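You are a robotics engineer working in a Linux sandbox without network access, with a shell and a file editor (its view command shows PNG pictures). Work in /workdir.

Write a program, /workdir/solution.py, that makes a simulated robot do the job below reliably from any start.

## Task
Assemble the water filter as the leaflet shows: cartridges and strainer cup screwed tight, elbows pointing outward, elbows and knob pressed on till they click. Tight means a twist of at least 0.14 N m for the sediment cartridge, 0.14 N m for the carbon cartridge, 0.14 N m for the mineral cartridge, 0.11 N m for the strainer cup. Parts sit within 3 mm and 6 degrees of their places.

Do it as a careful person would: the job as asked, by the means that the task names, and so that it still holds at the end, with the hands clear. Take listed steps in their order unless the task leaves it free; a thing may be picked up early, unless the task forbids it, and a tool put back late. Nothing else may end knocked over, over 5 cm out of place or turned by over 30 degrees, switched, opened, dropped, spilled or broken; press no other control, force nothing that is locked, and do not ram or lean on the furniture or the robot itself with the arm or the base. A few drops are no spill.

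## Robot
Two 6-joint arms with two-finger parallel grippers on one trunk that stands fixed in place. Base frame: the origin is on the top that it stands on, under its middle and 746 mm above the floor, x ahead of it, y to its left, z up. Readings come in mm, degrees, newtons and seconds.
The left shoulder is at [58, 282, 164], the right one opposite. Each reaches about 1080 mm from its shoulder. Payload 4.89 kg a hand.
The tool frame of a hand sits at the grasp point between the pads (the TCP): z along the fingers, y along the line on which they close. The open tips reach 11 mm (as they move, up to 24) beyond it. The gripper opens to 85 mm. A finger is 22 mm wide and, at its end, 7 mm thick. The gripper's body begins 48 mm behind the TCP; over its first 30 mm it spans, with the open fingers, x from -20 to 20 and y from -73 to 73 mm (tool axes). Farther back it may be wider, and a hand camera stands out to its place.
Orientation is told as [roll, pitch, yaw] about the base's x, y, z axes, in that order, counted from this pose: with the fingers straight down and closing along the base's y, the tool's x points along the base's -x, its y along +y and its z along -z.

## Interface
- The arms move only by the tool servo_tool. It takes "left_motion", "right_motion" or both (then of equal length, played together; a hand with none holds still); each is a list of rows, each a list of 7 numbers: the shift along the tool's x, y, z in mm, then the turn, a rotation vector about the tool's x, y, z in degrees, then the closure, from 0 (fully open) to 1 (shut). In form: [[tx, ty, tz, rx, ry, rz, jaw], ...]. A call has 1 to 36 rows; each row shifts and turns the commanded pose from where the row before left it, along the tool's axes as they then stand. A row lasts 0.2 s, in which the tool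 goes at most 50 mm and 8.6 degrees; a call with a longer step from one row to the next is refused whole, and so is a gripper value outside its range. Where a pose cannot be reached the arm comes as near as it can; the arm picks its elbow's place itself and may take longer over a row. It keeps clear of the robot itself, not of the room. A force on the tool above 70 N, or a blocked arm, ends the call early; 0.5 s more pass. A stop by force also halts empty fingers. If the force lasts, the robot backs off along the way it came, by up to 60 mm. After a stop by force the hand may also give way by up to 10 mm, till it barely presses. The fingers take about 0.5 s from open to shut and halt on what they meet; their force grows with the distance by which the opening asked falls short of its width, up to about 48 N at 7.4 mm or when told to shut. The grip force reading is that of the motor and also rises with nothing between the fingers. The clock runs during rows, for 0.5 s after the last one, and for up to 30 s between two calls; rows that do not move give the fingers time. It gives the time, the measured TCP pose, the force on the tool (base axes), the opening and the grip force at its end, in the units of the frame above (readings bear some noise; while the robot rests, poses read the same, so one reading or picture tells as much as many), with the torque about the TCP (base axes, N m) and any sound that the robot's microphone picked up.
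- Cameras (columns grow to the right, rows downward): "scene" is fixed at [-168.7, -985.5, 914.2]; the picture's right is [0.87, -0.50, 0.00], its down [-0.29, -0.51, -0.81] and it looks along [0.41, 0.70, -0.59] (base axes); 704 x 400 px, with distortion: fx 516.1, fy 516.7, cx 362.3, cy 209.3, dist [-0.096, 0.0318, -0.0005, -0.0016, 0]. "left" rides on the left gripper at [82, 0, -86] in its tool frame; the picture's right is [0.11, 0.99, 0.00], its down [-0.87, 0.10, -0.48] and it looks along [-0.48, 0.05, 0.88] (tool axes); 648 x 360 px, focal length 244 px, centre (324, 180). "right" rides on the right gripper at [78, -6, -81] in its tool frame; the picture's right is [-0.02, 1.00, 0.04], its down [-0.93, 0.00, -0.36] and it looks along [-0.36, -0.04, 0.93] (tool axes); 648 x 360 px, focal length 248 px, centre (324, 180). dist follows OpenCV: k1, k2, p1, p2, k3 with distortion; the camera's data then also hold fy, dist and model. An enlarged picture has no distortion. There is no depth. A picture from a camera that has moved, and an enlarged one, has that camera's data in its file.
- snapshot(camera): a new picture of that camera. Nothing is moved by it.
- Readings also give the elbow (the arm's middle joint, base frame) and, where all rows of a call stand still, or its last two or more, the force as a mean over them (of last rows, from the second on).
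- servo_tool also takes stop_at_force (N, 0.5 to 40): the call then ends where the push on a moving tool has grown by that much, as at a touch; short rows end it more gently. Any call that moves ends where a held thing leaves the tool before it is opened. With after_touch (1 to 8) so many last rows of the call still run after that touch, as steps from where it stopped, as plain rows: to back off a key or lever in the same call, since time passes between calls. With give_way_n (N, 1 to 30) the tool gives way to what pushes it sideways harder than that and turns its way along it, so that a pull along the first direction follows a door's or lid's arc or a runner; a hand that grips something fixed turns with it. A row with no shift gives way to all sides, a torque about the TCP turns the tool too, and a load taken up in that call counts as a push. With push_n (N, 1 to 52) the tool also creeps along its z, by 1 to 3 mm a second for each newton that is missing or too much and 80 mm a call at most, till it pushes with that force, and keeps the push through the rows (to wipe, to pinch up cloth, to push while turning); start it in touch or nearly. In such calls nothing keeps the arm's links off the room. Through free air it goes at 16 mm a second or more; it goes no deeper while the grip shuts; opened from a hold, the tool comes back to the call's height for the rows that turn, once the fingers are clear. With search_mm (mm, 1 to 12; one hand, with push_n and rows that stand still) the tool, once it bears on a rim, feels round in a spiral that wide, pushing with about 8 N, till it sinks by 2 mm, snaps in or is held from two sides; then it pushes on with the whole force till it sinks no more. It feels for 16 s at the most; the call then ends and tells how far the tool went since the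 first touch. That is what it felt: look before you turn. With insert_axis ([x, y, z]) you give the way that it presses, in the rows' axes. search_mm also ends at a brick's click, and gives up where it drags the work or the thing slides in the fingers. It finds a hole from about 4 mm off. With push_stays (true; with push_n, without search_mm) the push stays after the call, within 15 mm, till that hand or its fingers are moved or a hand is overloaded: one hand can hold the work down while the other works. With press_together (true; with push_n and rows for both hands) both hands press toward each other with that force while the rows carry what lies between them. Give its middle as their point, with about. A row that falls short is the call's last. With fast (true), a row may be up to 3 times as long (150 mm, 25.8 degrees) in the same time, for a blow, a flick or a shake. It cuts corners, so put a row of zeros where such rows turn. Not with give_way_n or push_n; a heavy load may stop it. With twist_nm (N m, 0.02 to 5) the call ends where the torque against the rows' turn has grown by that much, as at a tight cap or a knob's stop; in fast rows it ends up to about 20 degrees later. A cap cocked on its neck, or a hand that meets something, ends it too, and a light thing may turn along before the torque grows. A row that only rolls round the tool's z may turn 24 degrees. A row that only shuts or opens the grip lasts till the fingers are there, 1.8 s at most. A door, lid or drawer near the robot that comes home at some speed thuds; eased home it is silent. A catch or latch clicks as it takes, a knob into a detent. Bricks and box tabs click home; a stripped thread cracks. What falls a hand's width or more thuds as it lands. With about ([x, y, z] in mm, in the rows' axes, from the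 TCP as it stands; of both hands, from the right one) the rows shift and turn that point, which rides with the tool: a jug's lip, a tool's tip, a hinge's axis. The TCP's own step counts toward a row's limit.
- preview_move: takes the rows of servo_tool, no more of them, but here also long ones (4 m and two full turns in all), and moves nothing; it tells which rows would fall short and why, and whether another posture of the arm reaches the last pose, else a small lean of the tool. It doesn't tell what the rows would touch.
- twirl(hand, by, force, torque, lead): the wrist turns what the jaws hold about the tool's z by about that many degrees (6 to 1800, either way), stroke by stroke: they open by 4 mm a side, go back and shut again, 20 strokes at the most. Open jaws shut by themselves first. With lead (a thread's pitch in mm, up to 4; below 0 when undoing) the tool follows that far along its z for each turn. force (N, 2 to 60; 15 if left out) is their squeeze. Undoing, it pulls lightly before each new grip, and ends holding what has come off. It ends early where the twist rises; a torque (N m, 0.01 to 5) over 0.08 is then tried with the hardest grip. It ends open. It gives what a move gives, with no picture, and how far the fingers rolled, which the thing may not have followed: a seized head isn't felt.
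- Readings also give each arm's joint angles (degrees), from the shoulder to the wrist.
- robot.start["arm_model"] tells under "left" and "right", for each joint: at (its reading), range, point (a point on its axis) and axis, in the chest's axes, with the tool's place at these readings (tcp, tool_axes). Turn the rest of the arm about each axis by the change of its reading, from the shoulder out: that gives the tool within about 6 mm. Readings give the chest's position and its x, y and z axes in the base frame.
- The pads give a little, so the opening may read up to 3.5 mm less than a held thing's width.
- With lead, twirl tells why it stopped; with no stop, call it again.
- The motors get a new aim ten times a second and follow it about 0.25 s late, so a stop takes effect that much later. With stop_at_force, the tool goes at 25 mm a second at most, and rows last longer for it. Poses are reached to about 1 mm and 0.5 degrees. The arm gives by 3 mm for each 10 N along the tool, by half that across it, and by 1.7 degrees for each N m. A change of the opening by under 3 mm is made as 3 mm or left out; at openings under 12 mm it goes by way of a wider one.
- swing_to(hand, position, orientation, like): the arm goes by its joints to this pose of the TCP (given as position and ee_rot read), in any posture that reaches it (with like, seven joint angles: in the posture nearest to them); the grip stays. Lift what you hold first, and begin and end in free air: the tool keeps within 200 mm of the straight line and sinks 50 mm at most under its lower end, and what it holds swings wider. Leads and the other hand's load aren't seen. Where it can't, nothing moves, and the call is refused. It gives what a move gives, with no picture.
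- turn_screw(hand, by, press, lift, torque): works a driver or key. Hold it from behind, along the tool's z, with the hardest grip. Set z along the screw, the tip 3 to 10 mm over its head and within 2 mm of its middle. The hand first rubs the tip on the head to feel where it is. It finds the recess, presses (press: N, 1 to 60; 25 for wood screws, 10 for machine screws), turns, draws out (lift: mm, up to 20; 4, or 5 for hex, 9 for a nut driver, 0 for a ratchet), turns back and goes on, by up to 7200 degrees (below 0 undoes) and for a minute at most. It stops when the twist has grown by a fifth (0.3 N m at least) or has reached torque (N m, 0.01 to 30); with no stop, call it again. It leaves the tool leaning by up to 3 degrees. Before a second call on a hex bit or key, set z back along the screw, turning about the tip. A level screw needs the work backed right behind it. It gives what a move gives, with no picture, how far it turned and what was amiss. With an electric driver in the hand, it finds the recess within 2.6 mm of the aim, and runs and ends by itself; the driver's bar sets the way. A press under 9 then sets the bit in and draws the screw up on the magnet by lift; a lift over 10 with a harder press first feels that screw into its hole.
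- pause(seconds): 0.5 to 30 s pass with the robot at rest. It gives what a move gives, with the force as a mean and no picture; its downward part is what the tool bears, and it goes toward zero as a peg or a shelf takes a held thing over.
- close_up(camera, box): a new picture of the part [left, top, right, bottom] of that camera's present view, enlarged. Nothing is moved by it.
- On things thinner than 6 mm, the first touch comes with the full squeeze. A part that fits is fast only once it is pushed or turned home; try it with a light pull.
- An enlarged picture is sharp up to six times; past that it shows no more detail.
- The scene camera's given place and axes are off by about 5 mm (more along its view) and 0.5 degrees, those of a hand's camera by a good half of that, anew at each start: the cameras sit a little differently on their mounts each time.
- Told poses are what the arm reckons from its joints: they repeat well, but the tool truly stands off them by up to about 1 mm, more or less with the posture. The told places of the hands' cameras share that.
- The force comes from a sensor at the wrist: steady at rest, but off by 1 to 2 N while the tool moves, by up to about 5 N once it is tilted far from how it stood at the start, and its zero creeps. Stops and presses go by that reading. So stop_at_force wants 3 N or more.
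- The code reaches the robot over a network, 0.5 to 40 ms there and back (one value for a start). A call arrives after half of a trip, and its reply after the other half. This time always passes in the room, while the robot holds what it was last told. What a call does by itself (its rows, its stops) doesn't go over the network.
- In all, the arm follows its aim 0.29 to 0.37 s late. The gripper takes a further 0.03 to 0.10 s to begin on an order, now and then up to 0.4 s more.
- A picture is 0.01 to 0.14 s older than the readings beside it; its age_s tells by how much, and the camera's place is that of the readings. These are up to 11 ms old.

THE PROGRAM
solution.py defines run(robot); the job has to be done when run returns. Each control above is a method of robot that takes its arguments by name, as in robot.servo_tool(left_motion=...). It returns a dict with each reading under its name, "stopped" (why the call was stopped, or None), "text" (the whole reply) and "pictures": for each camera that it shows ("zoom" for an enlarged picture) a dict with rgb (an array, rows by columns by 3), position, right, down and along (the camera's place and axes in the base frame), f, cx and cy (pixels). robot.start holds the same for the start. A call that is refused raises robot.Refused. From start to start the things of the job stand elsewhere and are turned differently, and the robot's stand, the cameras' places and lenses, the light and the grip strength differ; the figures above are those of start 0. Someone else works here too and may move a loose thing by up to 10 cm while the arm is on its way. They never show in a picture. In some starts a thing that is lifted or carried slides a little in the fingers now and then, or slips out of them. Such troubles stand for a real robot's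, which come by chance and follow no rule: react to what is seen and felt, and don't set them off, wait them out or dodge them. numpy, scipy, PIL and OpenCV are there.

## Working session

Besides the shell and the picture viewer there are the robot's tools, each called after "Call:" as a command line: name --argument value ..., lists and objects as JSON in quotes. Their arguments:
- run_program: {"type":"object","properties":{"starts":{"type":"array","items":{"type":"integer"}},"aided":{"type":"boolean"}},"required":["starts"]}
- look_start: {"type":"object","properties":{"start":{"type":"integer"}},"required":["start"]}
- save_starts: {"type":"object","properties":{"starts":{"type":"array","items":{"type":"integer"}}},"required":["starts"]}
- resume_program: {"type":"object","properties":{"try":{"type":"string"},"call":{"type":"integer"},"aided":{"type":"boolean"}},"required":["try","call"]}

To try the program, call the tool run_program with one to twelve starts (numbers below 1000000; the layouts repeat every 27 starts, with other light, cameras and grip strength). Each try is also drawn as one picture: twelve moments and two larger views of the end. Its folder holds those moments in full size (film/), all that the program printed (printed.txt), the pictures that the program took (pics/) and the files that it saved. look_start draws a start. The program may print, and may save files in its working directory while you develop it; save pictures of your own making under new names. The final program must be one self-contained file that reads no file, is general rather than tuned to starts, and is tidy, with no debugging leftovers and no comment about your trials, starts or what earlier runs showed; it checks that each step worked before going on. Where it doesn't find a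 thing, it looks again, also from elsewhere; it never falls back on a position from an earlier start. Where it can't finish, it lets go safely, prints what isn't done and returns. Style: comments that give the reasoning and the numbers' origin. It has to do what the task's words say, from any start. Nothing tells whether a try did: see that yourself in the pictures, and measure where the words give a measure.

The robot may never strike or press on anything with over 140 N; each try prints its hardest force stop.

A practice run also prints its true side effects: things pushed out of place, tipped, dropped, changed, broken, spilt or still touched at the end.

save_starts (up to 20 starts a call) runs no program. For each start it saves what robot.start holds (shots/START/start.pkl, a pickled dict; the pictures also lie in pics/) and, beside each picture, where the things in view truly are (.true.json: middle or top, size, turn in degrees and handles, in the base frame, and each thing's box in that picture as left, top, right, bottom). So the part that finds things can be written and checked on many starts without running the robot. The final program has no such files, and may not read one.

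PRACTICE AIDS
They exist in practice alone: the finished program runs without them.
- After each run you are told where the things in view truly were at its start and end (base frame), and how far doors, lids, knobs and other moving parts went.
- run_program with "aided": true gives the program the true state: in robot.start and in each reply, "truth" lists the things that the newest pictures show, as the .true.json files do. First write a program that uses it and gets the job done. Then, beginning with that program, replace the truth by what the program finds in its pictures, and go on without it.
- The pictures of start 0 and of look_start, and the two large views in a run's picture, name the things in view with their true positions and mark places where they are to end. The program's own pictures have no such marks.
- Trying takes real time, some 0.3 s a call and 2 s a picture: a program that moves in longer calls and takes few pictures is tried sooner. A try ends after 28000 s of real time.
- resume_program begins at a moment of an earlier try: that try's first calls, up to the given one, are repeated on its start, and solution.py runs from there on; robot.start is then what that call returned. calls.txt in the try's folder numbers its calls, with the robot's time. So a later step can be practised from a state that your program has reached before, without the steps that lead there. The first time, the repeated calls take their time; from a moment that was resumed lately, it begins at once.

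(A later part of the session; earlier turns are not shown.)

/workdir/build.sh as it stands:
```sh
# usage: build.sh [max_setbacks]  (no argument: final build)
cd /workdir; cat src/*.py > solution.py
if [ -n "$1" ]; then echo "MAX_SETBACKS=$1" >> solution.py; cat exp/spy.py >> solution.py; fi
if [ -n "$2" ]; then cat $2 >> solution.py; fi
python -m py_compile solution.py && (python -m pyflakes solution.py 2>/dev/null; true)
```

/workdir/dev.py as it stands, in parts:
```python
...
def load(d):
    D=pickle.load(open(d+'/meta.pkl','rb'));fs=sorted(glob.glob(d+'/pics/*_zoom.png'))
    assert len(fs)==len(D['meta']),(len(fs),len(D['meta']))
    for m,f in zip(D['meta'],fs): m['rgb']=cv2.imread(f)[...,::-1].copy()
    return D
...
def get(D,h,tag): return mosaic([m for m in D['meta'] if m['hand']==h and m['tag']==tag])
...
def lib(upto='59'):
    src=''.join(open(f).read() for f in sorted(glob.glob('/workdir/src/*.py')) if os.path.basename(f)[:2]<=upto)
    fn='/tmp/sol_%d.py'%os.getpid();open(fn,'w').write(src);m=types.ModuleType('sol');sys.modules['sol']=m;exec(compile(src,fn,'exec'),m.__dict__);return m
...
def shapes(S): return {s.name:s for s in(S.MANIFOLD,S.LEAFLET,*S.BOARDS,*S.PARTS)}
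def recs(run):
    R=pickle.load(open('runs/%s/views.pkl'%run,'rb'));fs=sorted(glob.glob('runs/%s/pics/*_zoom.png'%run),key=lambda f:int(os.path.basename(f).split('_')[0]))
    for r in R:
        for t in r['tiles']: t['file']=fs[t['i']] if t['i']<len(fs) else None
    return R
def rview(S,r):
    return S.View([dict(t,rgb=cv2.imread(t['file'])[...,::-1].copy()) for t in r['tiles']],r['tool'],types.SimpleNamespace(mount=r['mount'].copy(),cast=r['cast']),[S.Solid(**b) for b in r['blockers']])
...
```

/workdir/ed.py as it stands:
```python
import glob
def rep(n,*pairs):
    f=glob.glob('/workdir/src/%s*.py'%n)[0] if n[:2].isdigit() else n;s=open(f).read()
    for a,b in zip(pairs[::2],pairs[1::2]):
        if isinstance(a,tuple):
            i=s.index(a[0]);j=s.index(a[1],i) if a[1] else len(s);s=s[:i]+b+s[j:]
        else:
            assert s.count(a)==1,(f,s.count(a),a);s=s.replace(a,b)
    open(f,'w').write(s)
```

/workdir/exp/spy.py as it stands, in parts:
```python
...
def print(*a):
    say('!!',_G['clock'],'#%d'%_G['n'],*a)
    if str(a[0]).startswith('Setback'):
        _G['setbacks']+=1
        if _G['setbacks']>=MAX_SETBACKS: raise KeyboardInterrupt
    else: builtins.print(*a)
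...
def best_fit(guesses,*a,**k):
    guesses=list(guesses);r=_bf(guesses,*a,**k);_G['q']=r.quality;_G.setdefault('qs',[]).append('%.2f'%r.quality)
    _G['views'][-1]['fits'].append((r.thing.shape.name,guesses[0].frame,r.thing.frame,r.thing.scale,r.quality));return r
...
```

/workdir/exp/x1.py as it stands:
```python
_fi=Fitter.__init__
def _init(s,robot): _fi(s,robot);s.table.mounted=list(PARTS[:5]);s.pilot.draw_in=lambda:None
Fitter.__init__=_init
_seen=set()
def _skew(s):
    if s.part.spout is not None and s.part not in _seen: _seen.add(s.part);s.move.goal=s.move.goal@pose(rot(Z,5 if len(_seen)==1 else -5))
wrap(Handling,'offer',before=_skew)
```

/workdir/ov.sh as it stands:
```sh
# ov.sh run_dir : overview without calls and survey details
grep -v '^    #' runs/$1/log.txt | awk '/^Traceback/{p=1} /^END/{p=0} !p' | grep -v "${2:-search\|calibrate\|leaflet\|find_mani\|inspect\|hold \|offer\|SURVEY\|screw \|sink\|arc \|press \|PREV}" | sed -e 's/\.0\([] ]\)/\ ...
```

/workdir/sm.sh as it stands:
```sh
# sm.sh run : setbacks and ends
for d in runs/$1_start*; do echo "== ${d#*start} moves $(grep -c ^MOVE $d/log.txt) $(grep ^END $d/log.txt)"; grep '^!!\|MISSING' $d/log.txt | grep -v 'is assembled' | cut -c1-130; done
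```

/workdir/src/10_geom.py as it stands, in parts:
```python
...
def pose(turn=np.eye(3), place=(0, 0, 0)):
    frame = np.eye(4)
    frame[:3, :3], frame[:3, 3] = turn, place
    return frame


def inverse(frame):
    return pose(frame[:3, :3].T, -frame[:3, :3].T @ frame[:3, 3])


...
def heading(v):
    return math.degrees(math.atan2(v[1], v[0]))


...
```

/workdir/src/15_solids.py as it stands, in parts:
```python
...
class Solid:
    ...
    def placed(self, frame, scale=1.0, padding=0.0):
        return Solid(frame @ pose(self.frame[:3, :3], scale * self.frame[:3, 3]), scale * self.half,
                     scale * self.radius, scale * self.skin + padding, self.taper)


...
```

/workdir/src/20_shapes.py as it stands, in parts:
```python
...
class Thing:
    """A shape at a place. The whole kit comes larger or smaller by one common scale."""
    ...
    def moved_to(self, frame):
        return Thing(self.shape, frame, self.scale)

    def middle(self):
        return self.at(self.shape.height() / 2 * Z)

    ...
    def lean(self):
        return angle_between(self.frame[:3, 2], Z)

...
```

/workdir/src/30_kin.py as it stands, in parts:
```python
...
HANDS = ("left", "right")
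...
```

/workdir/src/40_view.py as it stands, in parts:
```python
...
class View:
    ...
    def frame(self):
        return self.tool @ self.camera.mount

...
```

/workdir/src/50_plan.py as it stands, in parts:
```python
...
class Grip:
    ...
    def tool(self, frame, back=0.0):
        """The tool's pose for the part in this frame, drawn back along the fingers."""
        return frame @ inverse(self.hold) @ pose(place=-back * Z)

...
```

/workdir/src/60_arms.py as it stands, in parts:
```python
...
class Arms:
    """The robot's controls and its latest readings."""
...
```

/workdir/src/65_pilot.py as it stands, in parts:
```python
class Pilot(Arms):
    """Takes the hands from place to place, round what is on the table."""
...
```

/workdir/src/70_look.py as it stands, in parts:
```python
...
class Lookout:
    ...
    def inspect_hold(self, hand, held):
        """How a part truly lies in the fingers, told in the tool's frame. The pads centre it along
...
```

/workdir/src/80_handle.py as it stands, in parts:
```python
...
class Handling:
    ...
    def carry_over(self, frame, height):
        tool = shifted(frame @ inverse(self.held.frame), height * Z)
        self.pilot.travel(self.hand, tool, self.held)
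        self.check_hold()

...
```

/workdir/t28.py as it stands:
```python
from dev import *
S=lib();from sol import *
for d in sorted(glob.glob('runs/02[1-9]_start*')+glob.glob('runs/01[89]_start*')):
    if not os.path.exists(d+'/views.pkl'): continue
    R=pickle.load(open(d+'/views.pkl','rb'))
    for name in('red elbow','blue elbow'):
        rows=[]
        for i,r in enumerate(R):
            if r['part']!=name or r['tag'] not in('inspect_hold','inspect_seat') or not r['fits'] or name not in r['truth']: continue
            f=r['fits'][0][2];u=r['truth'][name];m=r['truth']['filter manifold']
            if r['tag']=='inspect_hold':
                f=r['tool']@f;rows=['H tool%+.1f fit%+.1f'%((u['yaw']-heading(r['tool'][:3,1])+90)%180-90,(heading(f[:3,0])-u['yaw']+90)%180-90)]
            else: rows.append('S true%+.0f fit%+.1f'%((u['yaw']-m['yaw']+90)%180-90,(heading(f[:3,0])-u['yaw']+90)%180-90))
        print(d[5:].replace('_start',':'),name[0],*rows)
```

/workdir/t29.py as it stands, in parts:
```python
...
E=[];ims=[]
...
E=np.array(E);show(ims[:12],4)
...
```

Call:
resume_program --try "028_start120" --call 620 --aided true

```text
start 120: the program ran to its end; ended at 1075 s after 0 calls; force stops 0; side effects: none; picture: runs/029_start120/film.png
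truly, at the start (base frame, mm): filter manifold middle [251.0, -28.0, 21.0], turned -14.0 degrees; mesh strainer middle [411.0, -231.0, 12.0], turned -83.0 degrees; sediment cartridge middle [310.0, 181.0, 26.0], turned -24.0 degrees; carbon cartridge middle [401.0, 194.0, 28.0], turned 148.0 degrees; mineral cartridge middle [202.0, 257.0, 58.0], turned -55.0 degrees; strainer cup middle [308.0, -254.0, 21.0], turned 157.0 degrees; red elbow middle [377.0, -158.0, 6.0], turned -19.0 degrees; blue elbow middle [391.0, -284.0, 10.0], turned 56.0 degrees; water filter leaflet middle [571.0, -97.0, 129.0], turned -93.0 degrees; cartridge board middle [303.0, 238.0, 5.0], turned -94.0 degrees
truly, at the end (base frame, mm): filter manifold middle [260.0, -29.0, 21.0], turned -16.0 degrees; mesh strainer middle [215.0, -58.0, 45.0], turned -48.0 degrees; sediment cartridge middle [193.0, 18.0, 85.0], turned 121.0 degrees; carbon cartridge middle [267.0, -3.0, 85.0], turned 67.0 degrees; mineral cartridge middle [341.0, -24.0, 85.0], turned 165.0 degrees; strainer cup middle [216.0, -59.0, 50.0], turned 9.0 degrees; red elbow middle [425.0, -419.0, 15.0], turned -162.0 degrees; blue elbow middle [391.0, -284.0, 10.0], turned 56.0 degrees; flow knob middle [175.0, -277.0, 18.0], turned 136.0 degrees; fittings board middle [274.0, -254.0, 5.0], turned -88.0 degrees; water filter leaflet middle [571.0, -97.0, 129.0], turned -93.0 degrees
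CRASH ^^^^
  File "solution.py", line 1639, in __init__
    self.cameras = {hand: Camera(pictures[hand], self.tool(hand)) for hand in HANDS}
                                 ~~~~~~~~^^^^^^
KeyError: 'left'
```

```bash
cd /workdir && ls exp; python - <<'E'
import json,pickle,numpy as np
R=pickle.load(open('runs/028_start120/views.pkl','rb'))
M={h:[r for r in R if r['hand']==h][0]['mount'].round(5).tolist() for h in('left','right')}
F={h:json.load(open('runs/028_start120/pics/000_%s.json'%h))['f'] for h in M}
open('exp/x1.py','a').write('''
_M=%r;_F=%r
_pi=Pilot.__init__
def _pinit(s,robot,table):
    a=Arms(robot);P={}
    for h in HANDS:
        c=a.tool(h)@np.array(_M[h]);P[h]=dict(right=c[:3,0],down=c[:3,1],along=c[:3,2],position=c[:3,3],f=_F[h],rgb=np.zeros((360,648,3)))
    robot.start['pictures']=P;_pi(s,robot,table)
Pilot.__init__=_pinit
'''%(M,F))
E
sh build.sh 10 exp/x1.py
```

```text
base0.py
bot1.py
collect.py
e1.py
lab.py
mesh.py
p2.py
peek.py
probe2.py
spy.py
survey.py
x1.py
```

Call:
resume_program --try "028_start120" --call 620 --aided true

```text
start 120: the program ran to its end; ended at 1842 s after 586 calls; force stops 0; side effects: none; picture: runs/030_start120/film.png
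truly, at the start (base frame, mm): filter manifold middle [251.0, -28.0, 21.0], turned -14.0 degrees; mesh strainer middle [411.0, -231.0, 12.0], turned -83.0 degrees; sediment cartridge middle [310.0, 181.0, 26.0], turned -24.0 degrees; carbon cartridge middle [401.0, 194.0, 28.0], turned 148.0 degrees; mineral cartridge middle [202.0, 257.0, 58.0], turned -55.0 degrees; strainer cup middle [308.0, -254.0, 21.0], turned 157.0 degrees; red elbow middle [377.0, -158.0, 6.0], turned -19.0 degrees; blue elbow middle [391.0, -284.0, 10.0], turned 56.0 degrees; water filter leaflet middle [571.0, -97.0, 129.0], turned -93.0 degrees; cartridge board middle [303.0, 238.0, 5.0], turned -94.0 degrees
truly, at the end (base frame, mm): filter manifold middle [260.0, -29.0, 21.0], turned -16.0 degrees; mesh strainer middle [215.0, -58.0, 45.0], turned -48.0 degrees; sediment cartridge middle [193.0, 18.0, 85.0], turned 121.0 degrees; carbon cartridge middle [267.0, -3.0, 85.0], turned 67.0 degrees; mineral cartridge middle [341.0, -24.0, 85.0], turned 165.0 degrees; strainer cup middle [216.0, -59.0, 50.0], turned 9.0 degrees; red elbow middle [150.0, -40.0, 51.0], turned -15.0 degrees; blue elbow middle [348.0, -96.0, 51.0], turned -16.0 degrees; flow knob middle [282.0, -77.0, 45.0], turned -168.0 degrees
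The filter is assembled.
```

```bash
cd /workdir && sh ov.sh 030_start120 "search\|calibrate\|leaflet\|find_mani\|inspect mani\|offer\|sink\|PREV"; grep -c "stopped\|: F" runs/030_start120/log.txt; grep "snap" runs/030_start120/log.txt | cut -c1-140
```

```text
SURVEY 1077.8 #1 q v-1
  close red  [420.3 -420.7 14.6] lean0 ERR[0.2 -0.1 -0.4] 0 w338 q0.46 v25
  close blue [388.8 -288.3 10.9] lean113 ERR[0.6 -0.1 -0.3] 0 w285 q0.43 v28
  close flow [175.8 -276.6 18.4] lean0 ERR[0.8 0.4 0.4] 0 w157 q0.43 v31
MOVE 1240 #144 red elbow right 0 mount 
  inspect red  [420.2 -420.8 14.6] lean0 ERR[0.1 -0.2 -0.4] 0 q0.41 v32
  hold red  [154.6 -43.7 95.1] lean2.2 ERR[-0.5 -0.7 0.1] 0.2 d[2.8 -0.2 0.1][-0.4 -2 -0.2] q0.37,0.37 v33
  seat red  [155 -41.4 52.4] lean0.7 ERR[-0.1 -0.4 0.4] 0.7 misfit[0.2 3.2 4.8] q0.32 v36
!! 1287.8 #171 Setback: the red elbow sits 3.2 mm high and 5 degrees off.
SURVEY 1290.3 #172 q v36
  close red  [154.7 -40.9 51.4] lean0 ERR[-0.4 0.2 -0.6] 0 w271 q0.39 v46
MOVE 1360 #235 red elbow right 0 mount 
  inspect red  [154.6 -40.8 51.4] lean0 ERR[-0.5 0.3 -0.6] 0 q0.38 v47
  seat red  [154.5 -41.4 49.7] lean0.2 ERR[-0.5 -0.4 -2.3] 0.2 misfit[0.1 0.5 4.1] q0.40 v49
!! 1380.1 #245 Setback: the red elbow sits 0.5 mm high and 4 degrees off.
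SURVEY 1382.7 #246 q v49
  close red  [154.6 -41 51.1] lean0 ERR[-0.5 0.1 -0.9] 0 w260 q0.37 v59
MOVE 1454 #309 red elbow left 0 mount 
  inspect red  [155.6 -40.6 51.1] lean0 ERR[0.5 0.3 -0.9] 0 q0.42 v60
  hold red  [156.9 -43 94.2] lean2.3 ERR[0.9 0.6 -0.6] 1.3 d[-0.3 0.2 -0.1][1.9 0.8 2.3] q0.38,0.39 v61
  seat red  [155.4 -41.4 51.4] lean0.6 ERR[0.4 0.8 -0.5] 0.6 misfit[0.1 2.3 1.5] q0.44 v64
  seat red  [155.5 -41.1 49.4] lean0.4 ERR[0.5 0.2 -1.6] 0.4 misfit[0.2 0.2 1.5] q0.42 v66
MOVE 1520 #353 blue elbow right 0 put [413.2 -403.1 8.2] lean 94 slant 15>33
  inspect blue [388.8 -288.4 10.9] lean113 ERR[0.5 -0.2 -0.4] 0 q0.40 v67
  hold blue [420.3 -419.9 36.8] lean95.1 ERR[0 0.2 -0.8] 1.1 d[0.1 0 -0.3][0.8 -0.8 -0.1] q0.42,0.43 v68
MOVE 1559 #372 blue elbow right 0 put [420 -420 -3.6] lean 0 slant 49>45
  inspect blue [420.3 -420 6.9] lean94.3 ERR[0 -0.1 0.3] 0.3 q0.43 v69
  hold blue [420.1 -420.3 43.9] lean0.5 ERR[0.1 0 -0.2] 0.5 d[0.3 -0.5 0.2][-0.4 -0.2 -0.8] q0.39,0.42 v70
MOVE 1601 #389 blue elbow right 0 mount 
  inspect blue [419.5 -419.2 14.6] lean0 ERR[-0.5 0 -0.4] 0 q0.40 v71
  hold blue [343.2 -92.9 95.5] lean1.4 ERR[0.1 1.3 1.5] 0.4 d[-1.2 -0.2 0][-0.3 -1.5 0.4] q0.36,0.38 v72
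  seat blue [343.3 -94.4 51.6] lean0.7 ERR[0.2 0.7 -0.4] 0.7 misfit[0.1 2.4 5.5] q0.36 v75
!! 1634.8 #417 Setback: the blue elbow sits 2.4 mm high and 5 degrees off.
SURVEY 1637.1 #418 q v75
  close blue [343.3 -94.6 51.3] lean0 ERR[0.1 0.4 -0.7] 0 w265 q0.37 v85
MOVE 1695 #481 blue elbow right 0 mount 
  inspect blue [343.1 -94.4 51.3] lean0 ERR[-0.1 0.7 -0.7] 0 q0.37 v86
  hold blue [344.6 -93 94.6] lean0.3 ERR[-0.4 0.7 -0.4] 0.3 d[0.2 -0.3 0][-0.2 -0.2 -0.3] q0.40,0.40 v87
  seat blue [343.5 -94.6 51.1] lean0.7 ERR[-0.6 0 -0.9] 0.7 misfit[0.3 1.9 0.7] q0.36 v90
  seat blue [343.3 -94.5 50.1] lean1 ERR[0.3 0.1 -0.9] 1 misfit[0.3 0.9 1.3] q0.37 v92
MOVE 1753 #524 flow knob right 0 put [420 -420 -3.6] lean 0 slant 23>23
  inspect flow [176.5 -276.1 18.4] lean0 ERR[1.5 0.9 0.4] 0 q0.44 v93
  hold flow [418.8 -421.6 39.9] lean1.8 ERR[-0.2 0.4 -0.1] 1.8 d[-0.3 -0.1 0.9][0.9 1.3 2.1] q0.39,0.43 v94
MOVE 1786 #541 flow knob right 0 mount 
  inspect flow [420.2 -420.7 8.9] lean0 ERR[0.2 -0.7 -0.1] 0 q0.45 v95
  hold flow [282.2 -77.1 86.6] lean0.6 ERR[0.2 -0.1 -0.4] 0.6 d[0.1 -0.2 0.1][-0.3 0.6 0] q0.39,0.41 v96
  seat flow [282.6 -77.4 45.7] lean0.3 ERR[0.6 0.6 -0.3] 0.3 misfit[0.1 2.3 0.3] q0.36 v99
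  seat flow [282.5 -77.3 45.1] lean0.1 ERR[0.5 -0.3 0.1] 0.1 misfit[0.1 1.6 0.1] q0.35 v101
!! 1842.5 #586 The filter is assembled.
END 1842.5 real 840 setbacks 3
11
    #345 1515 l n3 [156.0 -41.6 92.6] [2.4 -0.5 -102.7] F[1.4 7.4 30.0] Mz-0.04 w0.0/49  heard: snap
    #516 1748 r n3 [343.4 -94.2 92.8] [-0.5 0.4 -106.8] F[-5.3 -5.7 35.4] Mz-0.04 w0.0/49  heard: snap
    #575 1831 r n3 [283.4 -77.4 81.3] [-0.1 -0.4 69.2] F[-4.2 -3.2 30.2] Mz0.01 w0.0/49  heard: snap
```

```bash
cd /workdir && rm -rf old/src_v7 && cp -r src old/src_v7 && sh build.sh 30; df -h . | tail -1
```

```text
/dev/vda        252G  7.8G   74G  10% /
```

Call:
run_program --starts '[128,129,130,131,132,133,134,118]' --aided true

```text
start 128: the program ran to its end; ended at 1442 s after 831 calls; force stops 0; side effects: none; picture: runs/031_start128/film.png
truly, at the start (base frame, mm): filter manifold middle [304.0, -64.0, 24.0], turned 0.0 degrees; mesh strainer middle [415.0, -264.0, 24.0], turned -2.0 degrees; sediment cartridge middle [321.0, 165.0, 31.0], turned 68.0 degrees; carbon cartridge middle [374.0, 244.0, 31.0], turned 154.0 degrees; mineral cartridge middle [234.0, 147.0, 29.0], turned -43.0 degrees; strainer cup middle [353.0, -186.0, 24.0], turned -65.0 degrees; red elbow middle [223.0, -192.0, 13.0], turned 173.0 degrees; blue elbow middle [430.0, -208.0, 12.0], turned -174.0 degrees; flow knob middle [252.0, -285.0, 21.0], turned 72.0 degrees; water filter leaflet middle [551.0, 45.0, 131.0], turned -89.0 degrees; cartridge board middle [309.0, 207.0, 7.0], turned -95.0 degrees; fittings board middle [323.0, -256.0, 7.0], turned -78.0 degrees
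truly, at the end (base frame, mm): filter manifold middle [303.0, -63.0, 24.0], turned 0.0 degrees; mesh strainer middle [266.0, -106.0, 49.0], turned 33.0 degrees; sediment cartridge middle [221.0, -34.0, 92.0], turned 30.0 degrees; carbon cartridge middle [303.0, -34.0, 92.0], turned 14.0 degrees; mineral cartridge middle [385.0, -35.0, 92.0], turned -144.0 degrees; strainer cup middle [266.0, -106.0, 54.0], turned 87.0 degrees; red elbow middle [193.0, -105.0, 55.0], turned -2.0 degrees; blue elbow middle [412.0, -106.0, 55.0], turned 2.0 degrees; flow knob middle [339.0, -106.0, 49.0], turned 91.0 degrees
The filter is assembled.

start 129: the program ran to its end; ended at 1312 s after 750 calls; force stops 0; side effects: none; picture: runs/031_start129/film.png
truly, at the start (base frame, mm): filter manifold middle [271.0, 31.0, 19.0], turned 154.0 degrees; mesh strainer middle [179.0, -147.0, 19.0], turned 61.0 degrees; sediment cartridge middle [199.0, 221.0, 57.0], turned 19.0 degrees; carbon cartridge middle [375.0, 270.0, 26.0], turned 134.0 degrees; mineral cartridge middle [257.0, 254.0, 57.0], turned 85.0 degrees; strainer cup middle [335.0, -95.0, 10.0], turned -119.0 degrees; red elbow middle [337.0, -221.0, 13.0], turned 6.0 degrees; blue elbow middle [361.0, -130.0, 4.0], turned -117.0 degrees; flow knob middle [183.0, -234.0, 16.0], turned 35.0 degrees; water filter leaflet middle [541.0, 10.0, 127.0], turned -95.0 degrees; fittings board middle [251.0, -217.0, 2.0], turned -91.0 degrees; cartridge board middle [257.0, 254.0, 2.0], turned -77.0 degrees
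truly, at the end (base frame, mm): filter manifold middle [271.0, 31.0, 19.0], turned 155.0 degrees; mesh strainer middle [321.0, 53.0, 43.0], turned 66.0 degrees; sediment cartridge middle [330.0, -27.0, 84.0], turned 32.0 degrees; carbon cartridge middle [259.0, 6.0, 84.0], turned 21.0 degrees; mineral cartridge middle [188.0, 40.0, 84.0], turned 44.0 degrees; strainer cup middle [320.0, 53.0, 48.0], turned 82.0 degrees; red elbow middle [384.0, 23.0, 49.0], turned 155.0 degrees; blue elbow middle [194.0, 113.0, 49.0], turned 153.0 degrees; flow knob middle [257.0, 83.0, 43.0], turned 60.0 degrees
The filter is assembled.

start 130: the program ran to its end; ended at 1360 s after 797 calls; force stops 0; side effects: none; picture: runs/031_start130/film.png
truly, at the start (base frame, mm): filter manifold middle [302.0, 6.0, 19.0], turned 7.0 degrees; mesh strainer middle [457.0, -243.0, 10.0], turned 112.0 degrees; sediment cartridge middle [293.0, 202.0, 28.0], turned 159.0 degrees; carbon cartridge middle [358.0, 284.0, 28.0], turned -137.0 degrees; mineral cartridge middle [194.0, 216.0, 28.0], turned 83.0 degrees; strainer cup middle [334.0, -124.0, 15.0], turned 112.0 degrees; red elbow middle [271.0, -135.0, 4.0], turned -1.0 degrees; blue elbow middle [430.0, -113.0, 4.0], turned -80.0 degrees; flow knob middle [212.0, -306.0, 16.0], turned -171.0 degrees; water filter leaflet middle [559.0, 12.0, 126.0], turned -83.0 degrees; cartridge board middle [266.0, 247.0, 2.0], turned -92.0 degrees; fittings board middle [315.0, -233.0, 2.0], turned -88.0 degrees
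truly, at the end (base frame, mm): filter manifold middle [303.0, 8.0, 19.0], turned 7.0 degrees; mesh strainer middle [271.0, -38.0, 45.0], turned 149.0 degrees; sediment cartridge middle [218.0, 27.0, 88.0], turned -30.0 degrees; carbon cartridge middle [299.0, 37.0, 88.0], turned 131.0 degrees; mineral cartridge middle [381.0, 46.0, 88.0], turned -102.0 degrees; strainer cup middle [271.0, -39.0, 50.0], turned -127.0 degrees; blue elbow middle [417.0, -22.0, 51.0], turned 7.0 degrees; flow knob middle [344.0, -30.0, 45.0], turned 84.0 degrees
The filter is assembled.

start 131: the program ran to its end; ended at 2001 s after 1237 calls; force stops 0; side effects: none; picture: runs/031_start131/film.png
truly, at the start (base frame, mm): filter manifold middle [289.0, 56.0, 16.0], turned 154.0 degrees; mesh strainer middle [444.0, -153.0, 8.0], turned 127.0 degrees; sediment cartridge middle [248.0, 277.0, 52.0], turned 76.0 degrees; carbon cartridge middle [413.0, 305.0, 15.0], turned 20.0 degrees; mineral cartridge middle [134.0, 250.0, 19.0], turned -109.0 degrees; strainer cup middle [271.0, -155.0, 16.0], turned 168.0 degrees; red elbow middle [211.0, -119.0, 4.0], turned 86.0 degrees; blue elbow middle [428.0, -243.0, 2.0], turned -120.0 degrees; flow knob middle [278.0, -191.0, 13.0], turned -135.0 degrees; water filter leaflet middle [571.0, 66.0, 125.0], turned -84.0 degrees; fittings board middle [309.0, -197.0, 1.0], turned -86.0 degrees
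truly, at the end (base frame, mm): filter manifold middle [289.0, 57.0, 16.0], turned 154.0 degrees; mesh strainer middle [336.0, 77.0, 39.0], turned 162.0 degrees; sediment cartridge middle [344.0, 2.0, 78.0], turned 95.0 degrees; carbon cartridge middle [278.0, 34.0, 78.0], turned 59.0 degrees; mineral cartridge middle [211.0, 66.0, 78.0], turned -50.0 degrees; strainer cup middle [336.0, 78.0, 44.0], turned 54.0 degrees; red elbow middle [395.0, 49.0, 45.0], turned 154.0 degrees; blue elbow middle [217.0, 135.0, 45.0], turned 152.0 degrees; flow knob middle [276.0, 107.0, 39.0], turned -100.0 degrees
The filter is assembled.

start 132: the program ran to its end; ended at 1261 s after 724 calls; force stops 0; side effects: none; picture: runs/031_start132/film.png
truly, at the start (base frame, mm): filter manifold middle [299.0, 83.0, 23.0], turned -84.0 degrees; mesh strainer middle [257.0, -82.0, 14.0], turned -15.0 degrees; sediment cartridge middle [377.0, 366.0, 31.0], turned 59.0 degrees; carbon cartridge middle [361.0, 245.0, 22.0], turned -107.0 degrees; mineral cartridge middle [273.0, 354.0, 31.0], turned -138.0 degrees; strainer cup middle [352.0, -145.0, 24.0], turned 24.0 degrees; red elbow middle [251.0, -130.0, 19.0], turned 126.0 degrees; blue elbow middle [414.0, -81.0, 13.0], turned -163.0 degrees; flow knob middle [249.0, -206.0, 20.0], turned 44.0 degrees; water filter leaflet middle [586.0, 128.0, 131.0], turned -84.0 degrees; fittings board middle [329.0, -169.0, 7.0], turned -86.0 degrees
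truly, at the end (base frame, mm): filter manifold middle [298.0, 83.0, 23.0], turned -83.0 degrees; mesh strainer middle [252.0, 114.0, 48.0], turned 52.0 degrees; sediment cartridge middle [317.0, 166.0, 91.0], turned 8.0 degrees; carbon cartridge middle [326.0, 86.0, 91.0], turned 94.0 degrees; mineral cartridge middle [336.0, 6.0, 91.0], turned -29.0 degrees; strainer cup middle [252.0, 114.0, 54.0], turned 85.0 degrees; red elbow middle [244.0, 185.0, 55.0], turned -84.0 degrees; blue elbow middle [269.0, -29.0, 55.0], turned -82.0 degrees; flow knob middle [260.0, 42.0, 49.0], turned 81.0 degrees
The filter is assembled.

start 133: the program ran to its end; ended at 1326 s after 836 calls; force stops 0; side effects: none; picture: runs/031_start133/film.png
truly, at the start (base frame, mm): filter manifold middle [340.0, 46.0, 23.0], turned 2.0 degrees; mesh strainer middle [382.0, -140.0, 23.0], turned 79.0 degrees; sediment cartridge middle [269.0, 160.0, 21.0], turned 64.0 degrees; carbon cartridge middle [476.0, 177.0, 21.0], turned 124.0 degrees; mineral cartridge middle [202.0, 249.0, 63.0], turned 141.0 degrees; strainer cup middle [219.0, -69.0, 14.0], turned -42.0 degrees; red elbow middle [459.0, -219.0, 7.0], turned -168.0 degrees; blue elbow middle [470.0, -151.0, 13.0], turned -146.0 degrees; flow knob middle [296.0, -198.0, 19.0], turned 21.0 degrees; water filter leaflet middle [608.0, -37.0, 129.0], turned -84.0 degrees; fittings board middle [329.0, -193.0, 6.0], turned -83.0 degrees; cartridge board middle [304.0, 285.0, 6.0], turned -77.0 degrees
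truly, at the end (base frame, mm): filter manifold middle [341.0, 47.0, 23.0], turned 2.0 degrees; mesh strainer middle [306.0, 3.0, 48.0], turned 92.0 degrees; sediment cartridge middle [258.0, 72.0, 92.0], turned -159.0 degrees; carbon cartridge middle [340.0, 76.0, 92.0], turned 115.0 degrees; mineral cartridge middle [422.0, 79.0, 92.0], turned -114.0 degrees; strainer cup middle [306.0, 2.0, 54.0], turned 12.0 degrees; red elbow middle [232.0, 0.0, 55.0], turned 0.0 degrees; blue elbow middle [453.0, 8.0, 55.0], turned 4.0 degrees; flow knob middle [380.0, 5.0, 48.0], turned 43.0 degrees
The filter is assembled.

start 134: the program ran to its end; ended at 1422 s after 812 calls; force stops 0; side effects: none; picture: runs/031_start134/film.png
truly, at the start (base frame, mm): filter manifold middle [327.0, 29.0, 20.0], turned 167.0 degrees; mesh strainer middle [449.0, -225.0, 11.0], turned -75.0 degrees; sediment cartridge middle [329.0, 235.0, 24.0], turned -24.0 degrees; carbon cartridge middle [417.0, 270.0, 25.0], turned 69.0 degrees; mineral cartridge middle [200.0, 241.0, 25.0], turned -14.0 degrees; strainer cup middle [422.0, -149.0, 21.0], turned -122.0 degrees; red elbow middle [350.0, -101.0, 14.0], turned -44.0 degrees; blue elbow middle [375.0, -211.0, 14.0], turned -145.0 degrees; flow knob middle [278.0, -187.0, 17.0], turned -11.0 degrees; water filter leaflet middle [595.0, 64.0, 127.0], turned -95.0 degrees; fittings board middle [320.0, -164.0, 3.0], turned -92.0 degrees; cartridge board middle [279.0, 304.0, 3.0], turned -91.0 degrees
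truly, at the end (base frame, mm): filter manifold middle [327.0, 29.0, 20.0], turned 166.0 degrees; mesh strainer middle [373.0, 62.0, 45.0], turned -39.0 degrees; sediment cartridge middle [399.0, -18.0, 88.0], turned -100.0 degrees; carbon cartridge middle [320.0, 1.0, 88.0], turned -45.0 degrees; mineral cartridge middle [241.0, 21.0, 88.0], turned -79.0 degrees; strainer cup middle [373.0, 62.0, 51.0], turned 15.0 degrees; red elbow middle [443.0, 44.0, 52.0], turned 165.0 degrees; blue elbow middle [231.0, 96.0, 52.0], turned 168.0 degrees; flow knob middle [302.0, 79.0, 46.0], turned 15.0 degrees
The filter is assembled.

start 118: the program ran to its end; ended at 1596 s after 877 calls; force stops 0; side effects: none; picture: runs/031_start118/film.png
truly, at the start (base frame, mm): filter manifold middle [282.0, 137.0, 20.0], turned 177.0 degrees; mesh strainer middle [339.0, -82.0, 20.0], turned -44.0 degrees; sediment cartridge middle [252.0, 353.0, 57.0], turned 61.0 degrees; carbon cartridge middle [368.0, 272.0, 20.0], turned -58.0 degrees; mineral cartridge middle [171.0, 312.0, 28.0], turned 41.0 degrees; strainer cup middle [431.0, -83.0, 17.0], turned 51.0 degrees; red elbow middle [265.0, -76.0, 15.0], turned 77.0 degrees; blue elbow middle [426.0, -149.0, 12.0], turned 2.0 degrees; flow knob middle [300.0, -143.0, 18.0], turned -126.0 degrees; cartridge board middle [252.0, 353.0, 5.0], turned -75.0 degrees
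truly, at the end (base frame, mm): filter manifold middle [282.0, 136.0, 20.0], turned 177.0 degrees; mesh strainer middle [317.0, 172.0, 44.0], turned -16.0 degrees; sediment cartridge middle [355.0, 106.0, 83.0], turned -126.0 degrees; carbon cartridge middle [281.0, 110.0, 83.0], turned 23.0 degrees; mineral cartridge middle [207.0, 113.0, 83.0], turned 81.0 degrees; strainer cup middle [317.0, 173.0, 48.0], turned -50.0 degrees; red elbow middle [383.0, 170.0, 49.0], turned 176.0 degrees; blue elbow middle [184.0, 179.0, 49.0], turned 179.0 degrees; flow knob middle [250.0, 176.0, 44.0], turned -99.0 degrees
The filter is assembled.
```

```bash
cd /workdir && export OMP_NUM_THREADS=1 && sh sm.sh 031 | cut -c1-95; sed -i "s#^for d in sorted.*#for d in sorted(glob.glob('runs/%s_start*'%sys.argv[1])):#" t28.py && python t28.py 031
```

```text
== 118 moves 21 END 1595.5 real 1726 setbacks 1
!! 1179.0 #621 Setback: the fingers missed the red elbow.
== 128 moves 17 END 1441.6 real 1589 setbacks 1
!! 753.8 #422 Setback: the mesh strainer is not where it was thought to be.
== 129 moves 15 END 1311.9 real 1485 setbacks 0
== 130 moves 16 END 1359.9 real 1506 setbacks 1
!! 572.8 #338 Setback: the mineral cartridge is not where it was thought to be.
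== 131 moves 20 END 2000.8 real 2169 setbacks 4
!! 543.3 #320 Setback: stopped in row 9 (left hand): the held thing left the tool; the commande
!! 666.0 #398 Setback: stopped in row 18 (left hand): the held thing left the tool; the command
!! 1582.9 #959 Setback: the fingers missed the blue elbow.
!! 1786.5 #1078 Setback: the blue elbow is not held as it should be.
== 132 moves 16 END 1260.9 real 1380 setbacks 0
== 133 moves 18 END 1326.5 real 1512 setbacks 1
!! 1089.0 #644 Setback: the blue elbow is not where it was thought to be.
== 134 moves 16 END 1422.0 real 1555 setbacks 1
!! 1075.3 #576 Setback: the fingers missed the red elbow.
031:118 r H tool+0.1 fit+1.1 S true-1 fit+0.8 S true-1 fit+0.9
031:118 b H tool+1.6 fit-2.2 S true+2 fit-0.7 S true+2 fit-0.2
031:128 r H tool+0.3 fit+1.2 S true-2 fit+0.6 S true-2 fit-0.5
031:128 b H tool+0.6 fit-2.4 S true+2 fit-0.7 S true+2 fit-0.2
031:129 r H tool-0.7 fit-0.4 S true+1 fit+0.0 S true+1 fit-1.2
031:129 b H tool+0.5 fit+1.4 S true-2 fit-0.2 S true-2 fit+0.3
031:130 r H tool+0.4 fit-0.6 S true+0 fit+0.8 S true+0 fit-0.5
031:130 b H tool+0.4 fit+0.0 S true+0 fit-0.8 S true+0 fit-0.8
031:131 r H tool-0.3 fit+0.3 S true+0 fit+0.6 S true+0 fit+0.3
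031:131 b H tool-0.2 fit+1.6 S true-2 fit-0.1 S true-2 fit+1.5
031:132 r H tool-0.7 fit+1.2 S true-1 fit-0.4 S true-1 fit-0.1
031:132 b H tool-0.0 fit-2.0 S true+1 fit-0.8 S true+1 fit-0.5
031:133 r H tool+0.9 fit+0.9 S true-1 fit-0.6 S true-2 fit-0.3
031:133 b H tool-0.5 fit-1.0 S true+2 fit-0.7 S true+2 fit-1.1
031:134 r H tool-0.1 fit+1.2 S true-1 fit-0.2 S true-1 fit+0.3
031:134 b H tool+0.3 fit-1.9 S true+1 fit-0.0 S true+2 fit-1.2
```

```bash
cd /workdir && export OMP_NUM_THREADS=1 OPENBLAS_NUM_THREADS=1 && cat > t30.py <<'E'
from dev import *
S=lib();from sol import *
SH=shapes(S);V=[3,1.5,1,0.5];E=collections.defaultdict(list)
for d in sorted(glob.glob('runs/031_start*')):
    for r in recs(d[5:]):
        if r['tag']!='inspect_hold': continue
        name,g,f,sc,q=r['fits'][0];u=r['truth'].get(name)
        if q<.15 or not u: continue
        v=rview(S,r);tool=r['tool'];v.tool,v.blockers=pose(),[s.placed(inverse(tool)) for s in v.blockers];e=[]
        for z in V:
            s=best_fit([Thing(SH[name],g,sc)],[v],(2,.5,.3,1.5,4,z,0),retries=4,painted=False);t=s.thing.moved_to(tool@s.thing.frame)
            m=t.middle()+(t.frame[:3,0]*5.4*sc if 'elbow' in name else 0)
            e.append(((heading(t.frame[:3,0])-u['yaw']+90)%180-90 if 'elbow' in name and u['tilt']<10 else 0,t.lean()-u['tilt'],np.linalg.norm((m-u['centre'])[:2]),s.quality))
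        E['elbow' in name,tool[2,2]<-.99].append(e)
for k,e in E.items():
    e=np.array(e);print('elbow,top',k,len(e))
    for z,x in zip(V,e.transpose(1,0,2)): print('  ',z,np.sqrt((x**2).mean(0)).round(3),abs(x).max(0).round(1)[:3],x[:,3].min().round(2))
E
python t30.py
```

```text
elbow,top (False, np.True_) 53
   3 [0.   0.49 0.77 0.37] [0.  1.2 1.6] 0.24
   1.5 [0.   0.5  0.77 0.37] [0.  1.5 1.6] 0.24
   1 [0.   0.49 0.77 0.37] [0.  1.4 1.6] 0.23
   0.5 [0.   0.5  0.77 0.37] [0.  1.4 1.6] 0.23
elbow,top (False, np.False_) 28
   3 [0.   1.09 1.36 0.4 ] [0.  2.4 3.4] 0.16
   1.5 [0.   1.04 1.33 0.4 ] [0.  2.3 3.4] 0.16
   1 [0.   1.06 1.35 0.4 ] [0.  2.3 3.4] 0.15
   0.5 [0.   1.03 1.34 0.4 ] [0.  2.3 3.4] 0.17
elbow,top (True, np.False_) 28
   3 [1.86 1.15 1.09 0.38] [6.9 3.  2.3] 0.21
   1.5 [1.53 1.31 1.1  0.37] [4.5 3.9 2.3] 0.17
   1 [1.31 1.55 1.13 0.37] [3.5 4.5 2.4] 0.17
   0.5 [1.37 1.83 1.11 0.35] [2.9 4.9 2.4] 0.16
elbow,top (True, np.True_) 16
   3 [1.38 0.67 0.81 0.37] [2.4 1.  1.7] 0.32
   1.5 [1.14 0.65 0.79 0.36] [2.4 1.  1.6] 0.31
   1 [1.   0.69 0.79 0.36] [2.1 1.1 1.7] 0.31
   0.5 [0.6  0.68 0.74 0.35] [1.7 1.1 1.6] 0.3
```

```bash
cd /workdir && python - <<'E'
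from ed import rep
rep('70','''    def inspect_hold(self, hand, held):
''','''    def inspect_hold(self, hand, held, twist=3.0):
''','''(2, 0.5, 0.3, 1.5, 4, 3, 0), retries=4''','''(2, 0.5, 0.3, 1.5, 4, twist, 0), retries=4''')
rep('80','''        self.carry_over(self.move.goal, 45)
        self.held = self.lookout.inspect_hold(self.hand, self.held)
''','''        self.carry_over(self.move.goal, 45)
        # The pad that hides the end of a spout also keeps it from twisting by much.
        self.held = self.lookout.inspect_hold(self.hand, self.held, twist=0.5)
''')
E
sh build.sh 30; awk 'length>100' src/*.py; sed -n '/^MOVE 17[0-9][0-9]/,/^SURVEY 17[89]/p' runs/031_start131/log.txt | cut -c1-150 | tail -28
```

```text
    #1051 1724 r n20 [402.5 -377.4 129.8] [0.0 -45.1 117.9] F[-1.7 -0.5 2.4] Mz-0.17 w30.0/53 
    #1052 1727 r n10 stop=8.0 [403.0 -377.5 58.6] [0.1 -45.0 117.9] F[-1.1 -0.9 2.9] Mz-0.12 w30.0/53 
  hold blue [401.0 -359.7 39.9] lean4.0 ERR[1.3 -1.4 -0.1] 3.0 d[1.4 -0.4 -0.5][-0.1 3.9 0.4] q0.29,0.30 v156
    #1054 1729 r n5 stop=8.0 [401.9 -379.1 48.5] [-0.4 -49.1 117.8] F[-1.4 -0.8 3.2] Mz-0.14 w30.0/52 
    #1055 1733 r n18 stop=4.0 [402.2 -379.4 27.9] [-0.4 -49.1 117.8] F[-1.6 -0.4 3.9] Mz-0.14 w30.0/53 : F
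    #1056 1735 r n2 [402.2 -379.4 27.9] [-0.4 -49.1 117.8] F[-1.5 -0.7 3.3] Mz-0.14 w41.6/0 
    #1057 1737 r n8 [424.6 -423.1 70.3] [-0.4 -49.1 117.8] F[-1.3 -0.8 2.9] Mz-0.16 w41.6/0 
MOVE 1737 #1057 blue elbow right 0 mount slant 0>0 w29.3/41.3
    #1058 1738 r n2 [424.6 -423.0 70.2] [-0.4 -49.1 117.8] F[-1.5 -0.4 3.0] Mz-0.16 w41.6/0 
    #1060 1742 r n14 [394.9 -362.2 190.1] [0.1 -0.1 108.9] F[-1.0 -0.2 -0.6] Mz0.01 w41.6/0 
    #1061 1747 r n12 stop=8.0 [394.8 -361.4 98.1] [0.1 -0.1 109.0] F[-1.0 -0.6 0.4] Mz0.04 w41.6/0 
  inspect blue [399.9 -359.5 10.9] lean0.0 ERR[1.1 0.1 0.9] 0.0 q0.42 v157
    #1063 1748 r n3 [394.4 -361.6 88.2] [0.1 -0.1 106.3] F[-1.4 0.0 0.3] Mz0.01 w41.6/0 
    #1064 1752 r n16 stop=8.0 [394.9 -361.7 33.2] [-0.1 0.3 106.3] F[-0.9 -0.4 0.6] Mz0.03 w41.6/0 
    #1065 1753 r n2 [394.9 -361.7 33.3] [-0.1 0.3 106.3] F[-1.1 -0.2 0.3] Mz0.05 w29.3/53 
    #1066 1756 r n8 stop=8.0 [394.8 -361.8 62.8] [-0.1 0.3 106.3] F[-1.0 0.3 -0.2] Mz-0.02 w29.3/53 
    #1068 1761 r n21 [215.9 134.7 183.9] [-0.2 0.3 64.2] F[-1.2 -0.5 0.2] Mz0.02 w29.3/53 
    #1069 1765 r n10 stop=8.0 [216.0 135.7 113.1] [-0.2 0.4 64.2] F[-1.1 -0.5 0.3] Mz0.02 w29.5/53 
    #1071 1767 r n6 [216.2 134.9 142.9] [-0.2 0.4 64.2] F[-0.4 -0.5 -0.5] Mz-0.01 w29.5/53 
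    #1073 1772 r n18 [396.0 -361.4 181.4] [0.0 0.0 106.3] F[-1.1 0.2 0.4] Mz0.01 w29.5/52 
    #1074 1778 r n15 stop=8.0 [395.9 -360.9 61.5] [0.0 0.0 106.3] F[-1.0 0.0 0.5] Mz0.04 w29.5/53 
    #1075 1779 r n4 stop=8.0 [394.4 -361.9 52.6] [-0.3 0.4 106.3] F[-1.2 -0.3 0.2] Mz0.02 w29.5/52 
    #1076 1783 r n18 stop=4.0 [394.9 -362.1 33.3] [-0.3 0.4 106.3] F[-1.2 0.0 1.2] Mz0.01 w29.5/52 : F
    #1077 1784 r n2 [394.9 -362.1 33.3] [-0.3 0.4 106.3] F[-1.5 -0.4 0.8] Mz0.01 w35.1/0 
    #1078 1786 r n8 [394.4 -361.8 98.1] [-0.3 0.4 106.3] F[-1.0 -0.3 -0.2] Mz0.00 w35.1/0 
!! 1786.5 #1078 Setback: the blue elbow is not held as it should be.
    #1079 1789 r n8 [394.4 -361.8 199.9] [-0.3 0.4 106.3] F[-1.0 -0.2 -0.5] Mz-0.01 w35.1/0 
SURVEY 1788.8 #1079 q-0.02,0.06 v158
```

```bash
cd /workdir && sh build.sh && rm -rf old/src_v8 && cp -r src old/src_v8 && cp solution.py old/final_v8.py && wc -l solution.py && md5sum solution.py && grep -c -i "truth\|MAX_SETBACKS\|pickle\|trial" solution.py; python -m pyflakes solution.py
```

```text
2248 solution.py
34a32b43105634a2ed80014739b284e1  solution.py
0
python3.13: No module named pyflakes
```

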